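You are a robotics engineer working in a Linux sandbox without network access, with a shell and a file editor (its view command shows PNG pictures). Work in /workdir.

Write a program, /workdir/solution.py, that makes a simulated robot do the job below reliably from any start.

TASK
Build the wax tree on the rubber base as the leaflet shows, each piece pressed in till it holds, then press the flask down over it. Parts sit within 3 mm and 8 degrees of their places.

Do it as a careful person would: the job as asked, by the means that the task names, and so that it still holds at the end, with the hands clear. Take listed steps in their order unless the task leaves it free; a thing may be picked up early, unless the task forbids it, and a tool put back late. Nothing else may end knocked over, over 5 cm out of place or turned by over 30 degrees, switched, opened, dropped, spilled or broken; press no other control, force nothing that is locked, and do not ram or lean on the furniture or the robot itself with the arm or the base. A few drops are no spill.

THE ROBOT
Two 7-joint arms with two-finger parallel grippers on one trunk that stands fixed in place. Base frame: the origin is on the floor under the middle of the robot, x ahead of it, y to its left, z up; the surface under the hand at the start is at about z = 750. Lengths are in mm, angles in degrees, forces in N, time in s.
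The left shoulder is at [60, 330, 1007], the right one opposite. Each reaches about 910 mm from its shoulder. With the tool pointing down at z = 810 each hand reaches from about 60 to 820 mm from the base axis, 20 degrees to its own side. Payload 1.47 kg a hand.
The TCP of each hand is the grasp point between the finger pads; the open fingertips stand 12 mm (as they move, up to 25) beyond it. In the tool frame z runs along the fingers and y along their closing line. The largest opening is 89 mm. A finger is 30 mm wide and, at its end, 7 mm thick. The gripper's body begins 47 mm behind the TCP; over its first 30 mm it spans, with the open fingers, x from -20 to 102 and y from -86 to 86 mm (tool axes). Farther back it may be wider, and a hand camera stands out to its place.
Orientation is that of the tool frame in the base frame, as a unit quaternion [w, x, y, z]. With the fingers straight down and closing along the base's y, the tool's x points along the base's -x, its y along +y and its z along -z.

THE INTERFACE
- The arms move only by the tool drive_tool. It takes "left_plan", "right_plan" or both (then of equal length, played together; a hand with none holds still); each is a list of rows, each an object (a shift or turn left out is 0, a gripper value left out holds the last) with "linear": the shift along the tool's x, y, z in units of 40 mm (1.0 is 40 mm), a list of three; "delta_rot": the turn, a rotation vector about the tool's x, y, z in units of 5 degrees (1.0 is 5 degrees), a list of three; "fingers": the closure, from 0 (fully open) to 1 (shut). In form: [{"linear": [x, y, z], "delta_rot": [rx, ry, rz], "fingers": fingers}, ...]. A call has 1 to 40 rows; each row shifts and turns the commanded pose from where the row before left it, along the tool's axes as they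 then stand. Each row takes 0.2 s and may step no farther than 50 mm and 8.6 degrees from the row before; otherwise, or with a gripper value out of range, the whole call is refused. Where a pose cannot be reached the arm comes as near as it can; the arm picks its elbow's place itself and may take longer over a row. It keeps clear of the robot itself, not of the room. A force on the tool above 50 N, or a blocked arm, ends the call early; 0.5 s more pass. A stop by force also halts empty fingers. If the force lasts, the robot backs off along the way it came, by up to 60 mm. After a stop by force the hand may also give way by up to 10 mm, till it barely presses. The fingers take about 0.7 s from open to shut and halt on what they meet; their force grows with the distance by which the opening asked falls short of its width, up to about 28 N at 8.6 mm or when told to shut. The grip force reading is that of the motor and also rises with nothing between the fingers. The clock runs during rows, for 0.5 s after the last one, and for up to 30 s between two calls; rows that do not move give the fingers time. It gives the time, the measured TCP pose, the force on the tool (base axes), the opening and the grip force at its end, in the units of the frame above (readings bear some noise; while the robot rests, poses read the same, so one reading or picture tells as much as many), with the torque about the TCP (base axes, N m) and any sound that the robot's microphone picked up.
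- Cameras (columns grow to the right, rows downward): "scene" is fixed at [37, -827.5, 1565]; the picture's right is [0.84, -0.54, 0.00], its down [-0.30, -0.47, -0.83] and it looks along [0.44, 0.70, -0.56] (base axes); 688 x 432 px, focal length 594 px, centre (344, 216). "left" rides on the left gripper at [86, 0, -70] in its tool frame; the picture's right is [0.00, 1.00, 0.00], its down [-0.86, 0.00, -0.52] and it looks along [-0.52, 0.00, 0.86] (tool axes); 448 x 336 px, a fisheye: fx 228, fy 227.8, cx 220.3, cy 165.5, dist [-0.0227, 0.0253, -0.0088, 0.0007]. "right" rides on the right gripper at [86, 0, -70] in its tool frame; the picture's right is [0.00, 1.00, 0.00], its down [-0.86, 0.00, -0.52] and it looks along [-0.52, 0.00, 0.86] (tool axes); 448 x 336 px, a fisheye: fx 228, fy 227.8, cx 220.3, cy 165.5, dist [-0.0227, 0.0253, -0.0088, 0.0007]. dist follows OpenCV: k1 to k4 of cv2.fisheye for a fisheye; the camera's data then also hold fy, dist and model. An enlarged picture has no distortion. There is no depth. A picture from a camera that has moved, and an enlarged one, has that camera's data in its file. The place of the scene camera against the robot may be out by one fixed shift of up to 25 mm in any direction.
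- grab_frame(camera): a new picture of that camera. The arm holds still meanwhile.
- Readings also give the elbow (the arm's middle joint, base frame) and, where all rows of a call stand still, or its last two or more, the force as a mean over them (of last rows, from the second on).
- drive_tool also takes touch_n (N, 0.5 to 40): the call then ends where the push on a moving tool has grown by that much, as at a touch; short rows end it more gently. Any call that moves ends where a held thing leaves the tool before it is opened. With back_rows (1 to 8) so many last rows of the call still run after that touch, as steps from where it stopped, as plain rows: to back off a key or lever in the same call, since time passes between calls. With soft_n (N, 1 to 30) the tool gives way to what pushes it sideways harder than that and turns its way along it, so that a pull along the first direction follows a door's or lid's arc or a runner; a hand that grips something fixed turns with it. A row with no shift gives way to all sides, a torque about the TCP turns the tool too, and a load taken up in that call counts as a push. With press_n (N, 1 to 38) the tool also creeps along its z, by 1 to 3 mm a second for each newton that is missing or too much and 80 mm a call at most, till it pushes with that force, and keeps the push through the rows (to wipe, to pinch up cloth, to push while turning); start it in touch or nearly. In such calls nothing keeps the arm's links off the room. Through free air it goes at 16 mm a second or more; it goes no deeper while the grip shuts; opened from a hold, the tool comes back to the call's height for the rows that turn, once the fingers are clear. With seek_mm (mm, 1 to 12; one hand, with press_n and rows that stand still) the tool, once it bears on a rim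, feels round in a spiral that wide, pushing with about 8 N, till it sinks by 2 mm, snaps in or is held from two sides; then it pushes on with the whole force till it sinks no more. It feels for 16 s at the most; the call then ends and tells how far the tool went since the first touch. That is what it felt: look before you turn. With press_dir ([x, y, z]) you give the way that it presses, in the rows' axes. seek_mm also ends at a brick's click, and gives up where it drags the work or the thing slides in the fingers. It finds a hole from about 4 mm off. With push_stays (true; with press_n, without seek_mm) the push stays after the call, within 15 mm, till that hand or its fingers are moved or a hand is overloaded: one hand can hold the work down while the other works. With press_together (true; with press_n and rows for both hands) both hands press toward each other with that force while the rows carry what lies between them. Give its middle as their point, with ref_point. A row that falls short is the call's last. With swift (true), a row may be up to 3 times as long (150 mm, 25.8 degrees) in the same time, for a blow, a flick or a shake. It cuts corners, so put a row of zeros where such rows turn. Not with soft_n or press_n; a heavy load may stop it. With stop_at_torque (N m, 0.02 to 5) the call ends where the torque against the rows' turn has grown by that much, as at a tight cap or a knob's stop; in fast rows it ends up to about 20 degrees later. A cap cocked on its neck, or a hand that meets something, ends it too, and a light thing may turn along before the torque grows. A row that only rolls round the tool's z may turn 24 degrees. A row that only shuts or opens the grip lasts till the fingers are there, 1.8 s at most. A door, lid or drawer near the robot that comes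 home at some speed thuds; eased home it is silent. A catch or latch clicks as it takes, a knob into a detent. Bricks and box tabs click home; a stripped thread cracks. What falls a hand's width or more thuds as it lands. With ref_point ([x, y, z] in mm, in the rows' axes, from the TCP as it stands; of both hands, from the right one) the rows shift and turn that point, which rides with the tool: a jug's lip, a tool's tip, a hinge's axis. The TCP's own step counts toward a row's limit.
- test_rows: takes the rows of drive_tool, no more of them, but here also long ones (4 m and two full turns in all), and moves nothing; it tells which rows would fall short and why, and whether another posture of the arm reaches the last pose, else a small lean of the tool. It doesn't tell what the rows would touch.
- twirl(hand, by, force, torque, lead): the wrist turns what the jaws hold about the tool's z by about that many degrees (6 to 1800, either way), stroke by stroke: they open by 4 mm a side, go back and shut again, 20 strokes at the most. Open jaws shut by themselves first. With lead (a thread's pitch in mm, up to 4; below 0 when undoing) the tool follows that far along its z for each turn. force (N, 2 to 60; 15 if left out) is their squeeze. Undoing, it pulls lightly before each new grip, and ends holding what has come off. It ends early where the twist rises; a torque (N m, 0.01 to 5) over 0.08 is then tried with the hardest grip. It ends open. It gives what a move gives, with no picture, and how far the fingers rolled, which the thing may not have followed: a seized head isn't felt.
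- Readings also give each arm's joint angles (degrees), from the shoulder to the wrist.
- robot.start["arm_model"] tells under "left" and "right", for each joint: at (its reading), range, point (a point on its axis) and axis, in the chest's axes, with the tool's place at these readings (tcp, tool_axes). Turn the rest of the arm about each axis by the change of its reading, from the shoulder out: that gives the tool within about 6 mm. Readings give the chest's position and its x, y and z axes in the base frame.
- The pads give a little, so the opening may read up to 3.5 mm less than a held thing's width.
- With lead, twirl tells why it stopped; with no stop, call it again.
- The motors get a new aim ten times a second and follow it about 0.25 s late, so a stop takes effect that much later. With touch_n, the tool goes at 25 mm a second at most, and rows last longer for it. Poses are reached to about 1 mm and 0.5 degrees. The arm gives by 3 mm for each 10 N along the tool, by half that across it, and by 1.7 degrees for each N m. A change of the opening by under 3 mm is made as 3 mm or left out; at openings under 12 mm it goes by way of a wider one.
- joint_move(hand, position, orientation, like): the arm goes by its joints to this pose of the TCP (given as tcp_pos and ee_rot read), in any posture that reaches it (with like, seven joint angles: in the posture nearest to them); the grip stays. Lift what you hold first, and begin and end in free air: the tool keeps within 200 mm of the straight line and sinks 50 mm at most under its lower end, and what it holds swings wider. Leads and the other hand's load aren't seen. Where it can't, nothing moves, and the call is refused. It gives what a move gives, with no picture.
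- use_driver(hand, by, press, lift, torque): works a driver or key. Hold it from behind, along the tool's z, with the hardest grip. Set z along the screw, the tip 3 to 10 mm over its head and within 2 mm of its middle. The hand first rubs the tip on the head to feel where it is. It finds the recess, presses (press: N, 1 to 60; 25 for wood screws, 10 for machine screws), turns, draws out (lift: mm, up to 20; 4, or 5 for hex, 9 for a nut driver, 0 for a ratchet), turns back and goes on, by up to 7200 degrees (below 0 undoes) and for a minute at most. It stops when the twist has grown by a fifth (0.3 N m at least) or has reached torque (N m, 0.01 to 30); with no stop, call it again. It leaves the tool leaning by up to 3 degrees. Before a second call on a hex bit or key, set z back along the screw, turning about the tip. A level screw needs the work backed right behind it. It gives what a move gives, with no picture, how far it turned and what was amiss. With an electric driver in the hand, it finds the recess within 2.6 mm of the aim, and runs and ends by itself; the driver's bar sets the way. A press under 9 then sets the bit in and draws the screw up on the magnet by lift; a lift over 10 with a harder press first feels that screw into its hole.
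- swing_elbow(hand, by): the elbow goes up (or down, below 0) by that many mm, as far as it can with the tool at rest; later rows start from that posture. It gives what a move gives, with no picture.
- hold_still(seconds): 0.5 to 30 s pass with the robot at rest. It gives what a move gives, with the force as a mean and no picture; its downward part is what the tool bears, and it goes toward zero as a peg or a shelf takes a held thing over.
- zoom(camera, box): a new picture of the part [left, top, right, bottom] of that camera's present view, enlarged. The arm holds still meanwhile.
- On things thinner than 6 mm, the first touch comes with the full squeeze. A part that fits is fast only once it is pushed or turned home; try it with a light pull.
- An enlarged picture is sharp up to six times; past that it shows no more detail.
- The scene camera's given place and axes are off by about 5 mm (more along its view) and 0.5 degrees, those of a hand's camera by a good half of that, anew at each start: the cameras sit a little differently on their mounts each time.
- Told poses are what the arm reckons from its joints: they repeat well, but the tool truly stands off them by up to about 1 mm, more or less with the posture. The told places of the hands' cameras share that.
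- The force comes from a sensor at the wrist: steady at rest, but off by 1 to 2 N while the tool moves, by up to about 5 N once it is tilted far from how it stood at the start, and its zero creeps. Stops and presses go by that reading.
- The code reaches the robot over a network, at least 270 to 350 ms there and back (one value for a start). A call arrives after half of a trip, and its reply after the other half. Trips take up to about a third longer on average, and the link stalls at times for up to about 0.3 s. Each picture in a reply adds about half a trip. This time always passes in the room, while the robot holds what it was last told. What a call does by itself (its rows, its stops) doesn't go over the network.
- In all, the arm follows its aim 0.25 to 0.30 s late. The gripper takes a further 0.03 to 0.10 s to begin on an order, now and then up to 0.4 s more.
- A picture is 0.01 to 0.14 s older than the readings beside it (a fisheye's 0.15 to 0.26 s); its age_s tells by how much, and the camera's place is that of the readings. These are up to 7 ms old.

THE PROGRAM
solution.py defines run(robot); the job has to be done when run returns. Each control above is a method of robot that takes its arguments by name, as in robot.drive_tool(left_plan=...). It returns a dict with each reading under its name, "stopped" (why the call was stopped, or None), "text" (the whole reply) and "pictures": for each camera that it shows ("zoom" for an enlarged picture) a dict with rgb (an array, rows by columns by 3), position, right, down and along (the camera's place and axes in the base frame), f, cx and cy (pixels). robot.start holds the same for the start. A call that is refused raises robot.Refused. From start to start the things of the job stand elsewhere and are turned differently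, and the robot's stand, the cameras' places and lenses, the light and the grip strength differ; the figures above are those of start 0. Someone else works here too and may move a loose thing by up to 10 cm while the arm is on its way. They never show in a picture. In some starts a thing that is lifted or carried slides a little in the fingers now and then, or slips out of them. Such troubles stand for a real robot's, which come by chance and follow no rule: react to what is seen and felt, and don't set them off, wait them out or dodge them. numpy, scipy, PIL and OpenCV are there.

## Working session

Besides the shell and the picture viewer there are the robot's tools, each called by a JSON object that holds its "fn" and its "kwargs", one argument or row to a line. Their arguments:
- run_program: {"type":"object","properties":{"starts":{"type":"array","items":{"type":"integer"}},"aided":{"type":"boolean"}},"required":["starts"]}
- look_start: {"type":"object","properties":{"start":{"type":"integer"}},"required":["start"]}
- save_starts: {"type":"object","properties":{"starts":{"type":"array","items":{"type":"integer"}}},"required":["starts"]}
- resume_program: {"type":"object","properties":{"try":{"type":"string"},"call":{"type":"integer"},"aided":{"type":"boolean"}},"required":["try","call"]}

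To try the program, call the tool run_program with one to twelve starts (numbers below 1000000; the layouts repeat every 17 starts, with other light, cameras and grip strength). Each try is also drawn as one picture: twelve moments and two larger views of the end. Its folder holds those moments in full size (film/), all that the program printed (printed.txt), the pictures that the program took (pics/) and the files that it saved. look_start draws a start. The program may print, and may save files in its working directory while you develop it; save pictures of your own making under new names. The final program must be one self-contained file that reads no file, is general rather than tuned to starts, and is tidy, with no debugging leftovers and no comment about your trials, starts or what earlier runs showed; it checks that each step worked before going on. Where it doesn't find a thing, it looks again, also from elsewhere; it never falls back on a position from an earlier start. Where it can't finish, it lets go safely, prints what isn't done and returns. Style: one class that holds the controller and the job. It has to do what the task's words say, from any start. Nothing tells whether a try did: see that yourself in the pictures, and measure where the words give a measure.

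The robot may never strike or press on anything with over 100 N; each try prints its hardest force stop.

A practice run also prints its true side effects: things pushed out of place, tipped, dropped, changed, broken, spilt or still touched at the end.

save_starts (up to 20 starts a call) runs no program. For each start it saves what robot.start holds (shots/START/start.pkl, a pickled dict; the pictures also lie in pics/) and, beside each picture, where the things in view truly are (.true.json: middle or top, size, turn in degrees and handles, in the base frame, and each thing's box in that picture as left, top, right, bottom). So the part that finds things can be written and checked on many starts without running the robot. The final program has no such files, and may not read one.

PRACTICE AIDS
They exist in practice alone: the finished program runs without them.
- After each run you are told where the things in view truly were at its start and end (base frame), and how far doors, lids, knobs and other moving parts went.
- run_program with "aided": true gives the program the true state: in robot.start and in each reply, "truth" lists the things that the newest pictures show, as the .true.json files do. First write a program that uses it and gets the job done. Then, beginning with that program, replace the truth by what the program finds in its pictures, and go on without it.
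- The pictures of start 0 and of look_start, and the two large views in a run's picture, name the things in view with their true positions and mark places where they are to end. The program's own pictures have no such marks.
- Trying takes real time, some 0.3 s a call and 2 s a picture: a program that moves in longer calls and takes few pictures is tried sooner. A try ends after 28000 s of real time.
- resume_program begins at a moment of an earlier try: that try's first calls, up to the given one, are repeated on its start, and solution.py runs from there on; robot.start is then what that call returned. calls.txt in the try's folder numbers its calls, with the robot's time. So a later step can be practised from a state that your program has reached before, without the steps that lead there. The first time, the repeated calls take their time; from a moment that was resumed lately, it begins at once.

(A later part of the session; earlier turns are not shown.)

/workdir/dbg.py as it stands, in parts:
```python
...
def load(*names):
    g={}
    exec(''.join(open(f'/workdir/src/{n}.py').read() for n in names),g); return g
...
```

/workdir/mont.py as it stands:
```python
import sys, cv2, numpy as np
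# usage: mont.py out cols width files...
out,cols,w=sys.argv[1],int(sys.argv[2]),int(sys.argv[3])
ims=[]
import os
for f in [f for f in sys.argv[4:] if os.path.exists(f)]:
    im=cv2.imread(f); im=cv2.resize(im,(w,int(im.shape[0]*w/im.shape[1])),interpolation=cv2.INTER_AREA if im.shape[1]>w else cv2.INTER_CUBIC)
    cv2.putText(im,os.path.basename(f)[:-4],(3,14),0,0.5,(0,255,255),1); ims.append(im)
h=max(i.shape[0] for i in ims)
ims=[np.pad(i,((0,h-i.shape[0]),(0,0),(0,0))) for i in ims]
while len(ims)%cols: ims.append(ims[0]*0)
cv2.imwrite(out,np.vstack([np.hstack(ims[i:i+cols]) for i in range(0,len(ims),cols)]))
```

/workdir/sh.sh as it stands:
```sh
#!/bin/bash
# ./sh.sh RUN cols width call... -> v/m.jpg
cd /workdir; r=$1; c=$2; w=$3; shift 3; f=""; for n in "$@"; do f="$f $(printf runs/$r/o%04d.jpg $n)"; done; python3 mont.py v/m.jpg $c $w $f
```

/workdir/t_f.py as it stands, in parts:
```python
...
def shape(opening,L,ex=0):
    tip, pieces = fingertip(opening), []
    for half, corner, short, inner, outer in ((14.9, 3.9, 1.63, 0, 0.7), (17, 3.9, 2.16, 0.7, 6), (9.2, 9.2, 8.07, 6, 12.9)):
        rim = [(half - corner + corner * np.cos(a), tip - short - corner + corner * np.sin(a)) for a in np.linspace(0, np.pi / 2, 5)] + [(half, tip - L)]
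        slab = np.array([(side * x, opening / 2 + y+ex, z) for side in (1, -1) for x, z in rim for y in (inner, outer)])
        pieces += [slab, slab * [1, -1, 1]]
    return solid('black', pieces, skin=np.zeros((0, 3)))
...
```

View /workdir/v/m.jpg

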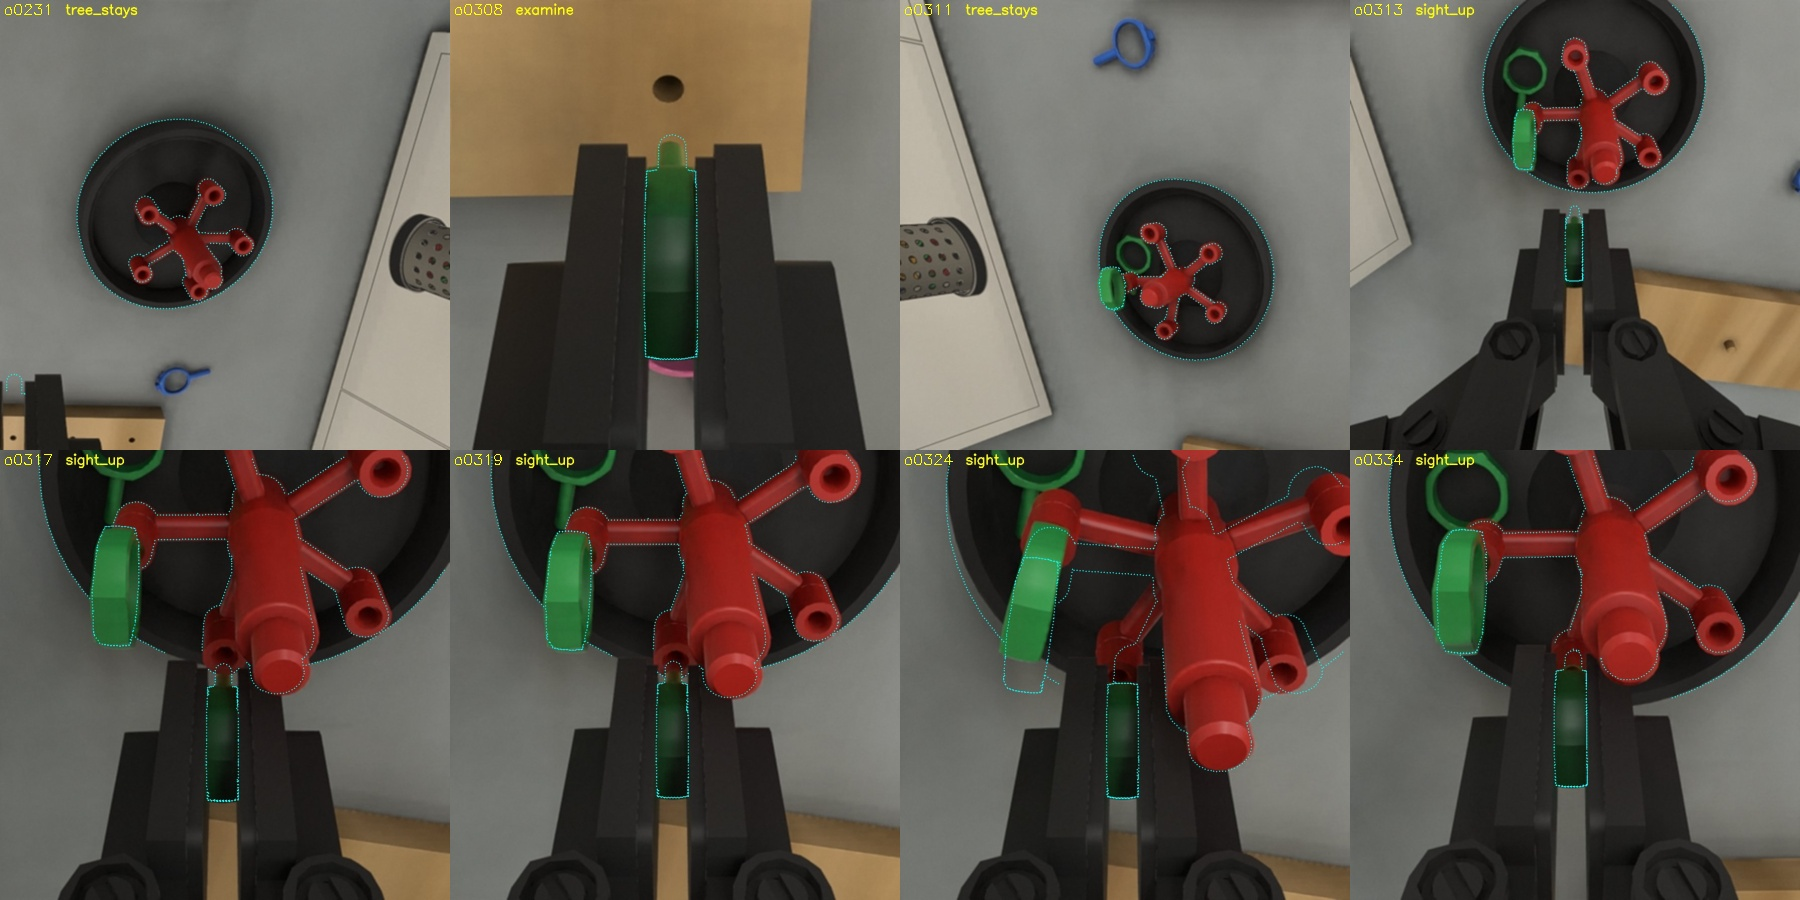

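```bash
cd /workdir && grep -v "fit \|=== \|lift True\|pick True\|touch row\|SEEK\|twist True\|press True\|insert True\|route\|heard" runs/023_start1/log.txt | cut -c1-150 | awk -F'[][ ]' '$2>=60'
```

```text
[73 135]    bias 205.27653271197434
[75 141]   lower True l [595.4 152.5 795.4] o12.8 F[ 0.4 -0.5  0.5] tip[-1.3 -0.4 14.9] (3s)
[76 141]   sits True l [595.4 152.2 795.3] o12.8 F[ 0.4 -0.5  0.5] tip[ 0.5  0.7 15.4] (0s)
[79 145] move True l [576.3 133.8 808.6] o16.8 F[-0.3  0.   0.1] (27s)
[79 145] locate  stem [613.  168.9 779.2] tilt 0 s0.00 m0.70 (0s)
[91 170]   push True l [613.7 169.1 804.4] o12.8 F[-6.8  2.  15.7] tip[ 1.4 -0.6  7.8] (1s)
[94 174] move True l [612.3 169.  824. ] o16.8 F[-0.3 -0.4 -0.4] (10s)
[99 183] locate  red tier [543.6 437.9 783.6] tilt 16 s0.83 m0.97 (4s)
[120 218]    bias 381.20290865916013
[122 221]   lower True l [614.2 168.1 844.2] o12.8 F[-0.8 -0.3  0.1] tip[ 1.8  0.8 47.7] (2s)
[123 225]    !! stopped drive_tool stopped in row 10 (left hand): it sank and bears again, or is held from two sides; the commanded pose is now the me
[123 225]   push False l [614.4 168.6 836.6] o12.8 F[-0.9  0.   1.4] tip[ 1.9  0.9 40.1] (2s)
[124 225]   sits True l [614.1 167.9 836.7] o12.8 F[-0.9  0.   1.4] tip[ 0.4 -1.  40.4] (0s)
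[125 229]   push False l [615.2 167.6 836. ] o12.8 F[-5.8  2.5 15.7] tip[ 1.5 -1.3 39.7] (2s)
[126 232]   push True l [615.7 167.3 834.8] o13.2 F[-8.5  2.8 23.1] tip[ 2.1 -1.5 38.5] (1s)
[129 236] move True l [614.3 167.1 849.2] o16.8 F[-0.8 -0.3 -0.3] (27s)
[134 244] locate  band [644.8  22.9 771.9] tilt 0 s0.92 m1.00 (3s)
[155 279]    bias 57.8181616955283
[157 285]   lower True l [643.9 173.7 841.1] o6.0 F[-1.1 -0.3  0.8] tip[27.8  2.9 45.7] (3s)
[158 285]   sits True l [643.5 173.4 840.9] o6.0 F[-1.1 -0.3  0.8] tip[27.1  1.9 46.4] (0s)
[159 289]   push True l [646.  173.1 837.6] o6.0 F[-5.   1.  15.5] tip[29.8  1.5 43. ] (3s)
[162 293] move True l [643.9 172.8 856.7] o12.8 F[-0.3 -0.1 -0.2] (28s)
[167 303] locate  band [566.3  23.8 771.9] tilt 0 s0.93 m1.00 (4s)
[190 342]    bias 380.47526690868074
[192 346]   lower True l [626.5 198.8 847.2] o6.0 F[ 0.  -0.3  0.6] tip[10.2 26.6 52.2] (2s)
[193 353]    !! stopped drive_tool stopped in row 10 (left hand): it sank and bears again, or is held from two sides; the commanded pose is now the me
[193 353]   push False l [623.4 197.7 840.3] o6.0 F[-0.8 -0.1  2.4] tip[ 7.1 25.7 45.2] (5s)
[194 353]   sits True l [623.2 197.5 840.4] o6.0 F[-0.8 -0.1  2.4] tip[ 8.1 27.  45.9] (0s)
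[195 357]   push True l [626.  198.1 837.9] o6.0 F[-3.9  2.  15.6] tip[11.  27.6 43.5] (3s)
[198 361] move True l [623.  198.6 857. ] o12.8 F[-0.4 -0.1 -0.2] (32s)
[203 369] locate  band [483.9  23.4 771.9] tilt 0 s0.93 m1.00 (3s)
[226 403]    bias 125.06638283745959
[228 406]   lower True l [619.5 139.3 847. ] o6.0 F[-0.4  0.2  0.7] tip[  7.8 -23.4  53.3] (2s)
[229 417]    !! stopped drive_tool stopped in row 10 (left hand): it sank and bears again, or is held from two sides; the commanded pose is now the me
[229 417]   push False l [619.1 135.1 840. ] o6.0 F[-0.8  0.4  2.7] tip[  8.2 -27.5  46.3] (9s)
[230 417]   sits True l [618.8 134.3 839.6] o6.0 F[-0.8  0.4  2.7] tip[  9.6 -25.3  46.7] (0s)
[231 421]   push True l [621.2 134.1 837.3] o6.0 F[-4.2  1.3 15.9] tip[ 12.2 -25.   44.4] (2s)
[234 426] move True l [618.6 134.  855.8] o12.8 F[-0.1  0.  -0.2] (35s)
[239 434] locate  band [604.6 -25.1 771.9] tilt 0 s0.92 m1.00 (3s)
[260 466]    bias 169.78373217672151
[262 472]   lower True l [592.6 184.5 841.1] o6.0 F[-0.3 -0.1  1. ] tip[-23.8  16.1  46.7] (3s)
[263 472]   sits True l [592.5 184.2 840.9] o6.0 F[-0.3 -0.1  1. ] tip[-21.7  15.5  47.2] (0s)
[264 475]   push True l [593.6 185.2 838.6] o6.0 F[-7.4  3.3 16.6] tip[-20.7  16.7  44.9] (2s)
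[267 479] move True l [592.4 185.5 858.6] o12.8 F[-0.3 -0.1 -0.4] (28s)
[272 487] locate  band [523.6 -24.2 771.9] tilt 0 s0.93 m1.00 (3s)
[293 524]    bias 331.96705722559653
[295 527]   lower True l [592.5 146.8 846.9] o6.0 F[-0.7 -0.5 -0.2] tip[-20.5 -15.8  51.4] (3s)
[296 532]    !! stopped drive_tool stopped in row 10 (left hand): it sank and bears again, or is held from two sides; the commanded pose is now the me
[296 532]   push True l [591.8 147.3 840. ] o6.0 F[-0.2 -0.8  0.2] tip[-21.  -15.5  44.5] (4s)
[297 532]   sits True l [592.  146.7 840. ] o6.0 F[-0.2 -0.8  0.2] tip[-21.8 -16.2  44.1] (0s)
[300 536] move True l [592.5 145.4 869.8] o12.8 F[-0.3 -0.2 -0.2] (30s)
[305 546] locate  yellow tier [689.2 422.6 773.7] tilt 1 s0.83 m1.00 (4s)
[328 586]    bias 164.11768446045818
[330 592]   lower False l [613.3 167.  882.9] o12.8 F[-0.2 -1.2  1.9] tip[-0.6  0.3 85. ] (3s)
[331 592]   sits True l [612.9 166.5 883. ] o12.8 F[-0.2 -1.2  1.9] tip[-0.6  0.  85. ] (0s)
[332 596]   push False l [615.2 166.8 882.2] o12.8 F[-2.5  0.  15.3] tip[ 2.   0.4 84.2] (2s)
[333 599]   push True l [616.9 166.7 881.2] o13.2 F[-3.7  0.5 23.5] tip[ 3.9  0.5 83.2] (2s)
[336 603] move True l [612.5 166.8 893.8] o16.8 F[-0.1 -0.4 -0.3] (30s)
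[341 611] locate  signet [620.8  80.6 753.8] tilt 83 s0.89 m1.00 (3s)
[350 639]   lower True l [621.4  88.2 778.1] o27.6 F[-0.4 -0.3  0.2] (1s)
[359 658]   lower True l [498.6 256.7 778.9] o20.0 F[-0.7 -1.   0.6] tip[-140.8   97.4    1.3] (1s)
[361 661]  set_down True l [491.6 261.5 807.7] o24.0 F[-0.7 -0.7 -0.1] (8s)
[361 661] move True l [491.6 261.5 807.7] o24.0 F[-0.7 -0.7 -0.1] (19s)
[366 668] locate  signet [494.3 261.  753.8] tilt 83 s0.84 m1.00 (3s)
[375 691]   lower True l [494.6 259.9 775. ] o27.6 F[-0.4 -0.6  0.5] (1s)
[389 712]    bias 220.4257912548821
[391 717]   lower False l [647.  185.5 864.1] o20.0 F[-1.8  0.5  0. ] tip[25.8  0.2 91.6] (3s)
[392 717]   sits True l [647.1 185.  864.2] o20.0 F[-1.8  0.5  0. ] tip[26.8 -0.4 91.1] (0s)
[395 721] move True l [655.5 213.1 866.8] o24.8 F[-2.3  0.3  0.2] (25s)
[395 721] locate  signet [641.8 164.7 859.2] tilt 0 s0.00 m0.99 (0s)
[407 746]   push True l [646.5 164.2 890.7] o9.2 F[ 0.8 -0.3 15.3] tip[32.2  0.6 87.7] (2s)
[410 750] move True l [642.  164.4 907. ] o13.6 F[-0.7 -0.7 -0.1] (13s)
[415 759] locate  signet [421.3   0.2 753.7] tilt 84 s0.85 m0.98 (3s)
[424 785]   lower True l [423.3   4.9 775.3] o27.2 F[-0.8 -0.9  0.2] (1s)
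[440 810]    bias 11.053146131656385
[442 815]   lower False l [629.3 213.3 869.5] o20.0 F[-2.7  0.2  0.4] tip[10.2 25.6 92.9] (2s)
[443 815]   sits True l [629.1 212.8 869.4] o20.0 F[-2.7  0.2  0.4] tip[ 8.1 24.7 92.1] (0s)
[446 819] move True l [631.4 242.7 871.7] o24.8 F[-2.4  0.   0.2] (27s)
[446 819] locate  signet [626.1 191.  859.4] tilt 0 s0.00 m0.99 (0s)
[458 842]   push False l [631.1 195.6 893.6] o9.2 F[-0.6  1.4 15.9] tip[12.6 27.6 87. ] (2s)
[459 845]   push False l [633.1 195.9 890.3] o9.2 F[ 0.7  2.  23.3] tip[15.1 28.3 83.7] (2s)
[460 848]   push False l [635.8 196.1 869.1] o8.8 F[ 1.8  2.6 30.9] tip[18.3 28.8 62.5] (2s)
[460 848]  press !! False l [635.8 196.1 869.1] o8.8 F[ 1.8  2.6 30.9] (5s)
[463 854] move !! False l [625.7 194.  873.3] o13.6 F[ 0.1 -0.9  0.3] (18s)
[463 854] recover None l [625.7 194.  873.3] o13.6 F[ 0.1 -0.9  0.3] (0s)
[468 862] locate  signet [541.6 -68.8 753.8] tilt 83 s0.89 m0.99 (3s)
[477 883]   lower True l [542.  -70.  774.9] o27.6 F[-0.6 -1.   0.3] (1s)
[486 900]  insert !! False l [628.6 211.7 894.2] o20.0 F[-1.6  1.2 12. ] (8s)
[494 913]  search_tree True  (10s)
[502 930]  insert !! False l [631.7 210.5 889.3] o20.0 F[-2.6  0.5  0.5] (6s)
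[510 943]  search_tree True  (10s)
[518 960]  insert !! False l [629.5 212.  889.6] o20.0 F[-2.9 -0.5 -0.6] (6s)
[526 973]  search_tree True  (10s)
[529 982] move !! False l [ 330.4  369.4 1024.8] o20.0 F[-0.9 -0.9 -0.4] (70s)
[534 990]   lower True l [493.3 256.6 779.4] o20.0 F[-1.2 -0.8  0.2] tip[-154.7   55.2    7.5] (1s)
[536 993]  set_down True l [491.1 255.7 809.2] o24.0 F[-0.7 -1.   0. ] (6s)
[536 993] recover None l [491.1 255.7 809.2] o24.0 F[-0.7 -1.   0. ] (6s)
[541 1001] locate  signet [493.1 260.  753.6] tilt 84 s0.87 m1.00 (3s)
[550 1023]   lower True l [498.2 259.9 775.1] o28.0 F[-1.  -1.2  0.3] (1s)
[560 1040]  insert !! False l [630.5 208.7 892.7] o20.4 F[-2.7 -1.7  2.6] (7s)
[568 1054]  search_tree True  (10s)
[581 1076]  insert !! False l [630.3 212.3 877.9] o20.0 F[-1.6  0.7  1.3] (10s)
[589 1091]  search_tree True  (11s)
[602 1113]  insert !! False l [629.1 214.3 875.8] o20.0 F[-1.9  0.3  1.3] (10s)
[610 1127]  search_tree True  (10s)
[613 1136] move !! False l [ 330.   369.8 1025.2] o20.0 F[-0.9 -1.9  0. ] (76s)
[618 1145]   lower True l [520.4 283.1 781.5] o20.0 F[-1.1 -1.9  1.2] tip[-121.9  112.2    7.6] (1s)
[620 1148]  set_down True l [516.9 285.2 811.6] o24.8 F[-1.  -1.9 -0.1] (6s)
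[620 1148] recover None l [516.9 285.2 811.6] o24.8 F[-1.  -1.9 -0.1] (6s)
[620 1148] !! ERROR snags
[620 1148] END
```

```bash
cd /workdir && cat pic.py; cat replay.py; grep -n "heard" runs/023_start1/log.txt | sed -n '8,20p'; awk -F'[][ ]' '$2>=446 && $2<=463' runs/023_start1/log.txt | cut -c1-160
```

```text
import sys,glob
def pic(run,call):
    """file number of the zoom taken at that call"""
    calls=[l.split() for l in open(f'/workdir/runs/{run}/calls.txt')]
    zs=[int(c[0]) for c in calls if c[-1]=='zoom']; fs=sorted(glob.glob(f'/workdir/runs/{run}/pics/*_zoom.png'),key=lambda f:int(f.split('/')[-1].split('_')[0]))
    k=max(i for i,z in enumerate(zs) if z<=call); return fs[k]
if __name__=='__main__': print(*[pic(sys.argv[1],int(c)) for c in sys.argv[2:]])
from dbg import *
import glob, json, os
G=loadall(); globals().update(G)
np.set_printoptions(precision=2,suppress=True,linewidth=160)
def state(run,n=None):
    f=f'runs/{run}/state_{n}.pkl' if n else sorted(glob.glob(f'runs/{run}/state_*.pkl'),key=os.path.getmtime)[0]
    b=object.__new__(WaxTreeBuilder); vars(b).update(pickle.load(open(f,'rb'))); return b
def view_of(run,num,hand,opening=88.8):
    f=f'runs/{run}/pics/{num:03d}_zoom'; p=json.load(open(f+'.json')); p['rgb']=cv2.imread(f+'.png')[:,:,::-1].copy()
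    told=frame(Rotation.from_matrix(np.c_[p['right'],p['down'],p['along']]).as_matrix(),p['position'])
    v=make_view(p,told@hand.mount,hand.balance); v.tool=told@inverse(CAMERA); screen_off(v,hand_screens(v.tool,opening,.7)); return v
210:[333 599]    heard: snap 24 [('heard', 'snap')]
258:[407 746]    heard: snap 16 [('heard', 'snap')]
310:[485 900]   heard: snap  [('heard', 'snap')]
[446 819]  fit sight_thing | m0.71 n706 -0.5 -0.4 0.1 0.0 -0.0 -0.3 | m0.99 n168 -0.6 -0.5 0.2 0.5 -0.4 -2.0
[446 819] move True l [631.4 242.7 871.7] o24.8 F[-2.4  0.   0.2] (27s)
[446 819] === part 10 signet
[446 819] locate  signet [626.1 191.  859.4] tilt 0 s0.00 m0.99 (0s)
[446 819] route  signet home 10 grasps left room 0.6 6.0 ease 25 z[ 0.  0. -1.] take[13 24  0 96  0 58 -7] put[ 13  25   0  95   0  58 -82] (0s)
[452 830]   fit sight_thing | m0.87 n1188 0.3 -0.5 0.3 -0.1 -0.1 0.2 | m0.97 n112 -0.1 -0.0 -0.0 -0.2 -0.4 0.2
[454 832]   fit sight_thing | m0.87 n1111 0.0 0.3 0.4 -0.1 -0.1 0.1 | m1.00 n114 0.0 0.4 -0.1 -0.6 -0.6 -0.5
[456 836]  pick True l [622.5 191.9 895.9] o9.2 F[-0.8 -1.7  3. ] (7s)
[457 840]  twist True l [627.3 194.8 896.2] o9.2 F[-0.9 -0.5  3.1] (3s)
[458 842]   push False l [631.1 195.6 893.6] o9.2 F[-0.6  1.4 15.9] tip[12.6 27.6 87. ] (2s)
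[459 845]   push False l [633.1 195.9 890.3] o9.2 F[ 0.7  2.  23.3] tip[15.1 28.3 83.7] (2s)
[460 848]   push False l [635.8 196.1 869.1] o8.8 F[ 1.8  2.6 30.9] tip[18.3 28.8 62.5] (2s)
[460 848]  press !! False l [635.8 196.1 869.1] o8.8 F[ 1.8  2.6 30.9] (5s)
[463 854]  fit sight_thing | m0.22 n761 -0.8 -0.6 0.0 0.0 0.0 -0.8 | m0.45 n83 0.7 0.0 0.1 -0.1 2.7 4.2
[463 854] move !! False l [625.7 194.  873.3] o13.6 F[ 0.1 -0.9  0.3] (18s)
[463 854] recover None l [625.7 194.  873.3] o13.6 F[ 0.1 -0.9  0.3] (0s)
[463 854] === part 10 signet
```

```bash
cd /workdir && cat > crop.py <<'EOF'
import sys, subprocess, cv2, numpy as np
# crop.py x0 y0 x1 y1 scale gamma RUN:call ...
x0,y0,x1,y1,k=map(int,sys.argv[1:6]); g=float(sys.argv[6]); ims=[]
for a in sys.argv[7:]:
    r,c=a.split(':'); f=subprocess.check_output(['python3','pic.py',r,c],text=True).split()[0]
    im=cv2.imread(f)[y0:y1,x0:x1]; im=np.uint8(255*(im/255.)**g); im=cv2.resize(im,None,fx=k,fy=k,interpolation=cv2.INTER_CUBIC)
    cv2.putText(im,a[-12:],(2,14),0,.5,(0,255,255),1); ims.append(im)
n=max(1,1800//ims[0].shape[1]); ims+=[0*ims[0]]*(-len(ims)%min(n,len(ims)))
cv2.imwrite('v/m.jpg',np.vstack([np.hstack(ims[i:i+n]) for i in range(0,len(ims),n)]),[1,90])
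EOF
python3 -c "
import cv2,subprocess
f=subprocess.check_output(['python3','pic.py','023_start5','317'],text=True).split()[0]; print(f,cv2.imread(f).shape)"
python3 crop.py 185 150 265 370 3 0.6 023_start5:317 023_start5:319 023_start5:331 023_start5:339 023_start1:225 023_start1:292 023_start4:228
```

```text
/workdir/runs/023_start5/pics/363_zoom.png (448, 448, 3)
```

View /workdir/v/m.jpg

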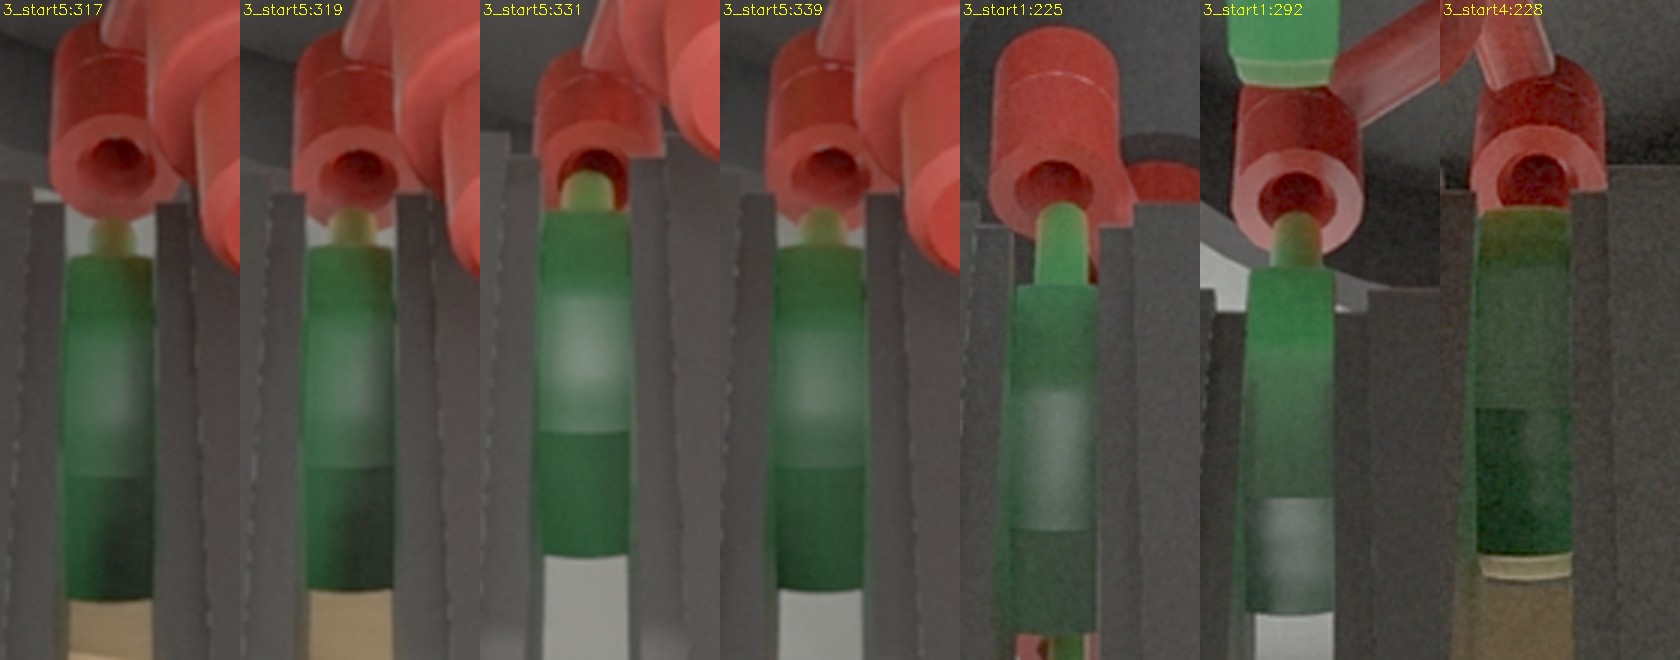

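```bash
cd /workdir && awk -F'[][ ]' '$2>=403 && $2<=410' runs/023_start1/log.txt | cut -c1-160; ./sh.sh 023_start1 3 600 452 454 463 410 484 494; ls runs/023_start1/o04[89]*
```

```text
[403 735]   fit sight_thing | m0.87 n918 -0.0 -0.2 0.2 -0.1 -0.0 0.1 | m0.99 n110 -0.2 0.1 0.1 -0.1 -0.4 0.8
[405 739]  pick True l [642.2 164.6 894.1] o9.2 F[-0.6 -0.9  0. ] (6s)
[406 743]  twist True l [642.3 165.  894. ] o9.2 F[-0.4 -0.4 -0.1] (2s)
[407 746]    heard: snap 16 [('heard', 'snap')]
[407 746]   push True l [646.5 164.2 890.7] o9.2 F[ 0.8 -0.3 15.3] tip[32.2  0.6 87.7] (2s)
[407 746]  press True l [646.5 164.2 890.7] o9.2 F[ 0.8 -0.3 15.3] (2s)
[410 750]  fit sight_thing | m0.75 n949 0.3 1.1 -0.0 -0.0 -0.1 -0.6 | m0.99 n122 0.1 0.2 -0.1 -1.0 -0.2 -1.3
[410 750] move True l [642.  164.4 907. ] o13.6 F[-0.7 -0.7 -0.1] (13s)
[410 750] === part 10 signet
runs/023_start1/o0480.jpg
runs/023_start1/o0484.jpg
runs/023_start1/o0486.jpg
runs/023_start1/o0499.jpg
```

View /workdir/v/m.jpg

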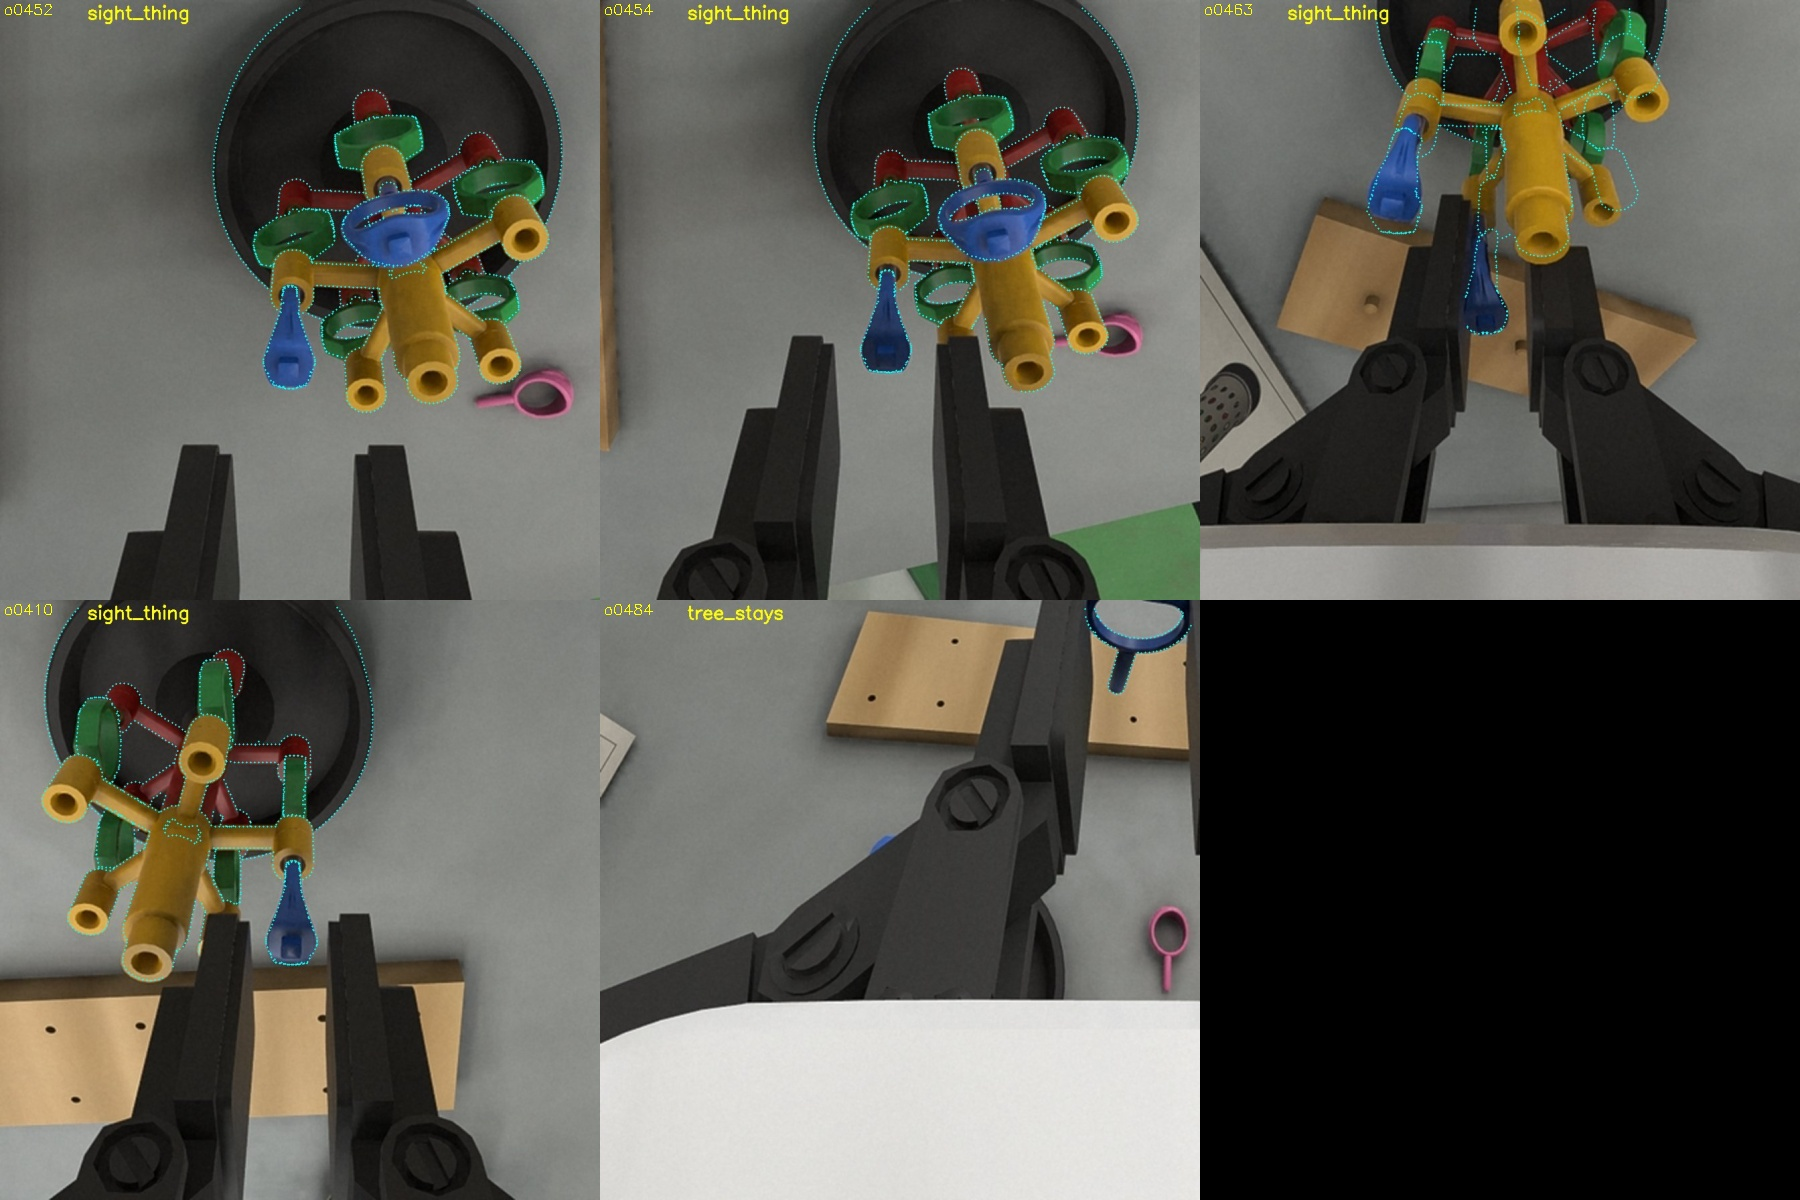

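```bash
cd /workdir && python3 - <<'EOF'
import pickle,glob,numpy as np
np.set_printoptions(precision=2,suppress=True,linewidth=160)
for d in sorted(glob.glob('shots/*'),key=lambda s:int(s.split('/')[1])):
    s=pickle.load(open(d+'/start.pkl','rb')); p=s['pictures']['scene']
    print(d,np.array(p['position']),np.array(p['along']),round(p['f']),p['rgb'].shape,np.int32(s['right_tcp_pos']),np.int32(s['chest position']))
EOF
ls shots/1/pics; python3 mont.py v/m.jpg 3 600 shots/{0,1,4,5,8,10}/pics/*scene.png
```

```text
shots/0 [  37.  -827.5 1565. ] [ 0.44  0.7  -0.56] 594 (432, 688, 3) [ 444 -127  993] [   0    0 1006]
shots/1 [ 385.4   75.3 1775.7] [ 0.14  0.01 -0.99] 496 (432, 688, 3) [ 359 -155 1096] [   0    0 1006]
shots/2 [ 390.8  -60.5 1797.1] [ 0.23  0.14 -0.96] 408 (432, 688, 3) [ 443 -134 1029] [   0    0 1006]
shots/3 [ 369.1 -452.2 1595. ] [ 0.11  0.6  -0.79] 548 (432, 688, 3) [ 370 -130 1077] [   0    0 1007]
shots/4 [ 150.5 -938.5 1589.5] [ 0.34  0.73 -0.59] 594 (432, 688, 3) [ 376 -268 1084] [   0    0 1006]
shots/5 [ 245.6 -823.2 1594.4] [ 0.33  0.73 -0.59] 594 (432, 688, 3) [ 435 -158 1055] [   0    0 1007]
shots/6 [ 515.9 -681.3 1436.5] [ 0.03  0.75 -0.67] 499 (432, 688, 3) [ 427 -176 1070] [   0    0 1007]
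shots/7 [  18.1 -384.1 1402.9] [ 0.48  0.62 -0.62] 544 (432, 688, 3) [ 428 -175 1017] [   0    0 1007]
shots/8 [ 398.6 -608.3 1466.3] [ 0.3   0.65 -0.7 ] 518 (432, 688, 3) [ 394 -240 1072] [   0    0 1007]
shots/9 [ 348.8 -554.2 1397.6] [ 0.12  0.73 -0.67] 499 (432, 688, 3) [ 375 -112 1066] [   0    0 1006]
shots/10 [ 437.4 -439.1 1614.4] [ 0.21  0.51 -0.84] 522 (432, 688, 3) [ 416 -201 1086] [   0    0 1006]
shots/11 [ 199.5  180.1 1809.3] [ 0.23  0.03 -0.97] 397 (432, 688, 3) [ 389  -46 1054] [   0    0 1007]
shots/12 [ 279.4  -24.7 1780.2] [ 0.2   0.05 -0.98] 517 (432, 688, 3) [ 418 -198 1043] [   0    0 1006]
shots/13 [ 432.8   61.3 1695.8] [ 0.18  0.05 -0.98] 450 (432, 688, 3) [456 -74 991] [   0    0 1006]
shots/14 [ 446.1 -575.5 1404.9] [ 0.04  0.76 -0.65] 526 (432, 688, 3) [ 368 -132 1114] [   0    0 1006]
shots/15 [  79.5 -347.6 2052.8] [ 0.3   0.26 -0.92] 594 (432, 688, 3) [ 423 -187 1037] [   0    0 1007]
shots/16 [ 249.7 -702.  1352.1] [ 0.34  0.79 -0.51] 594 (432, 688, 3) [ 424 -184 1023] [   0    0 1006]
000_left.json
000_left.png
000_left.true.json
000_right.json
000_right.png
000_right.true.json
000_scene.json
000_scene.png
000_scene.true.json
```

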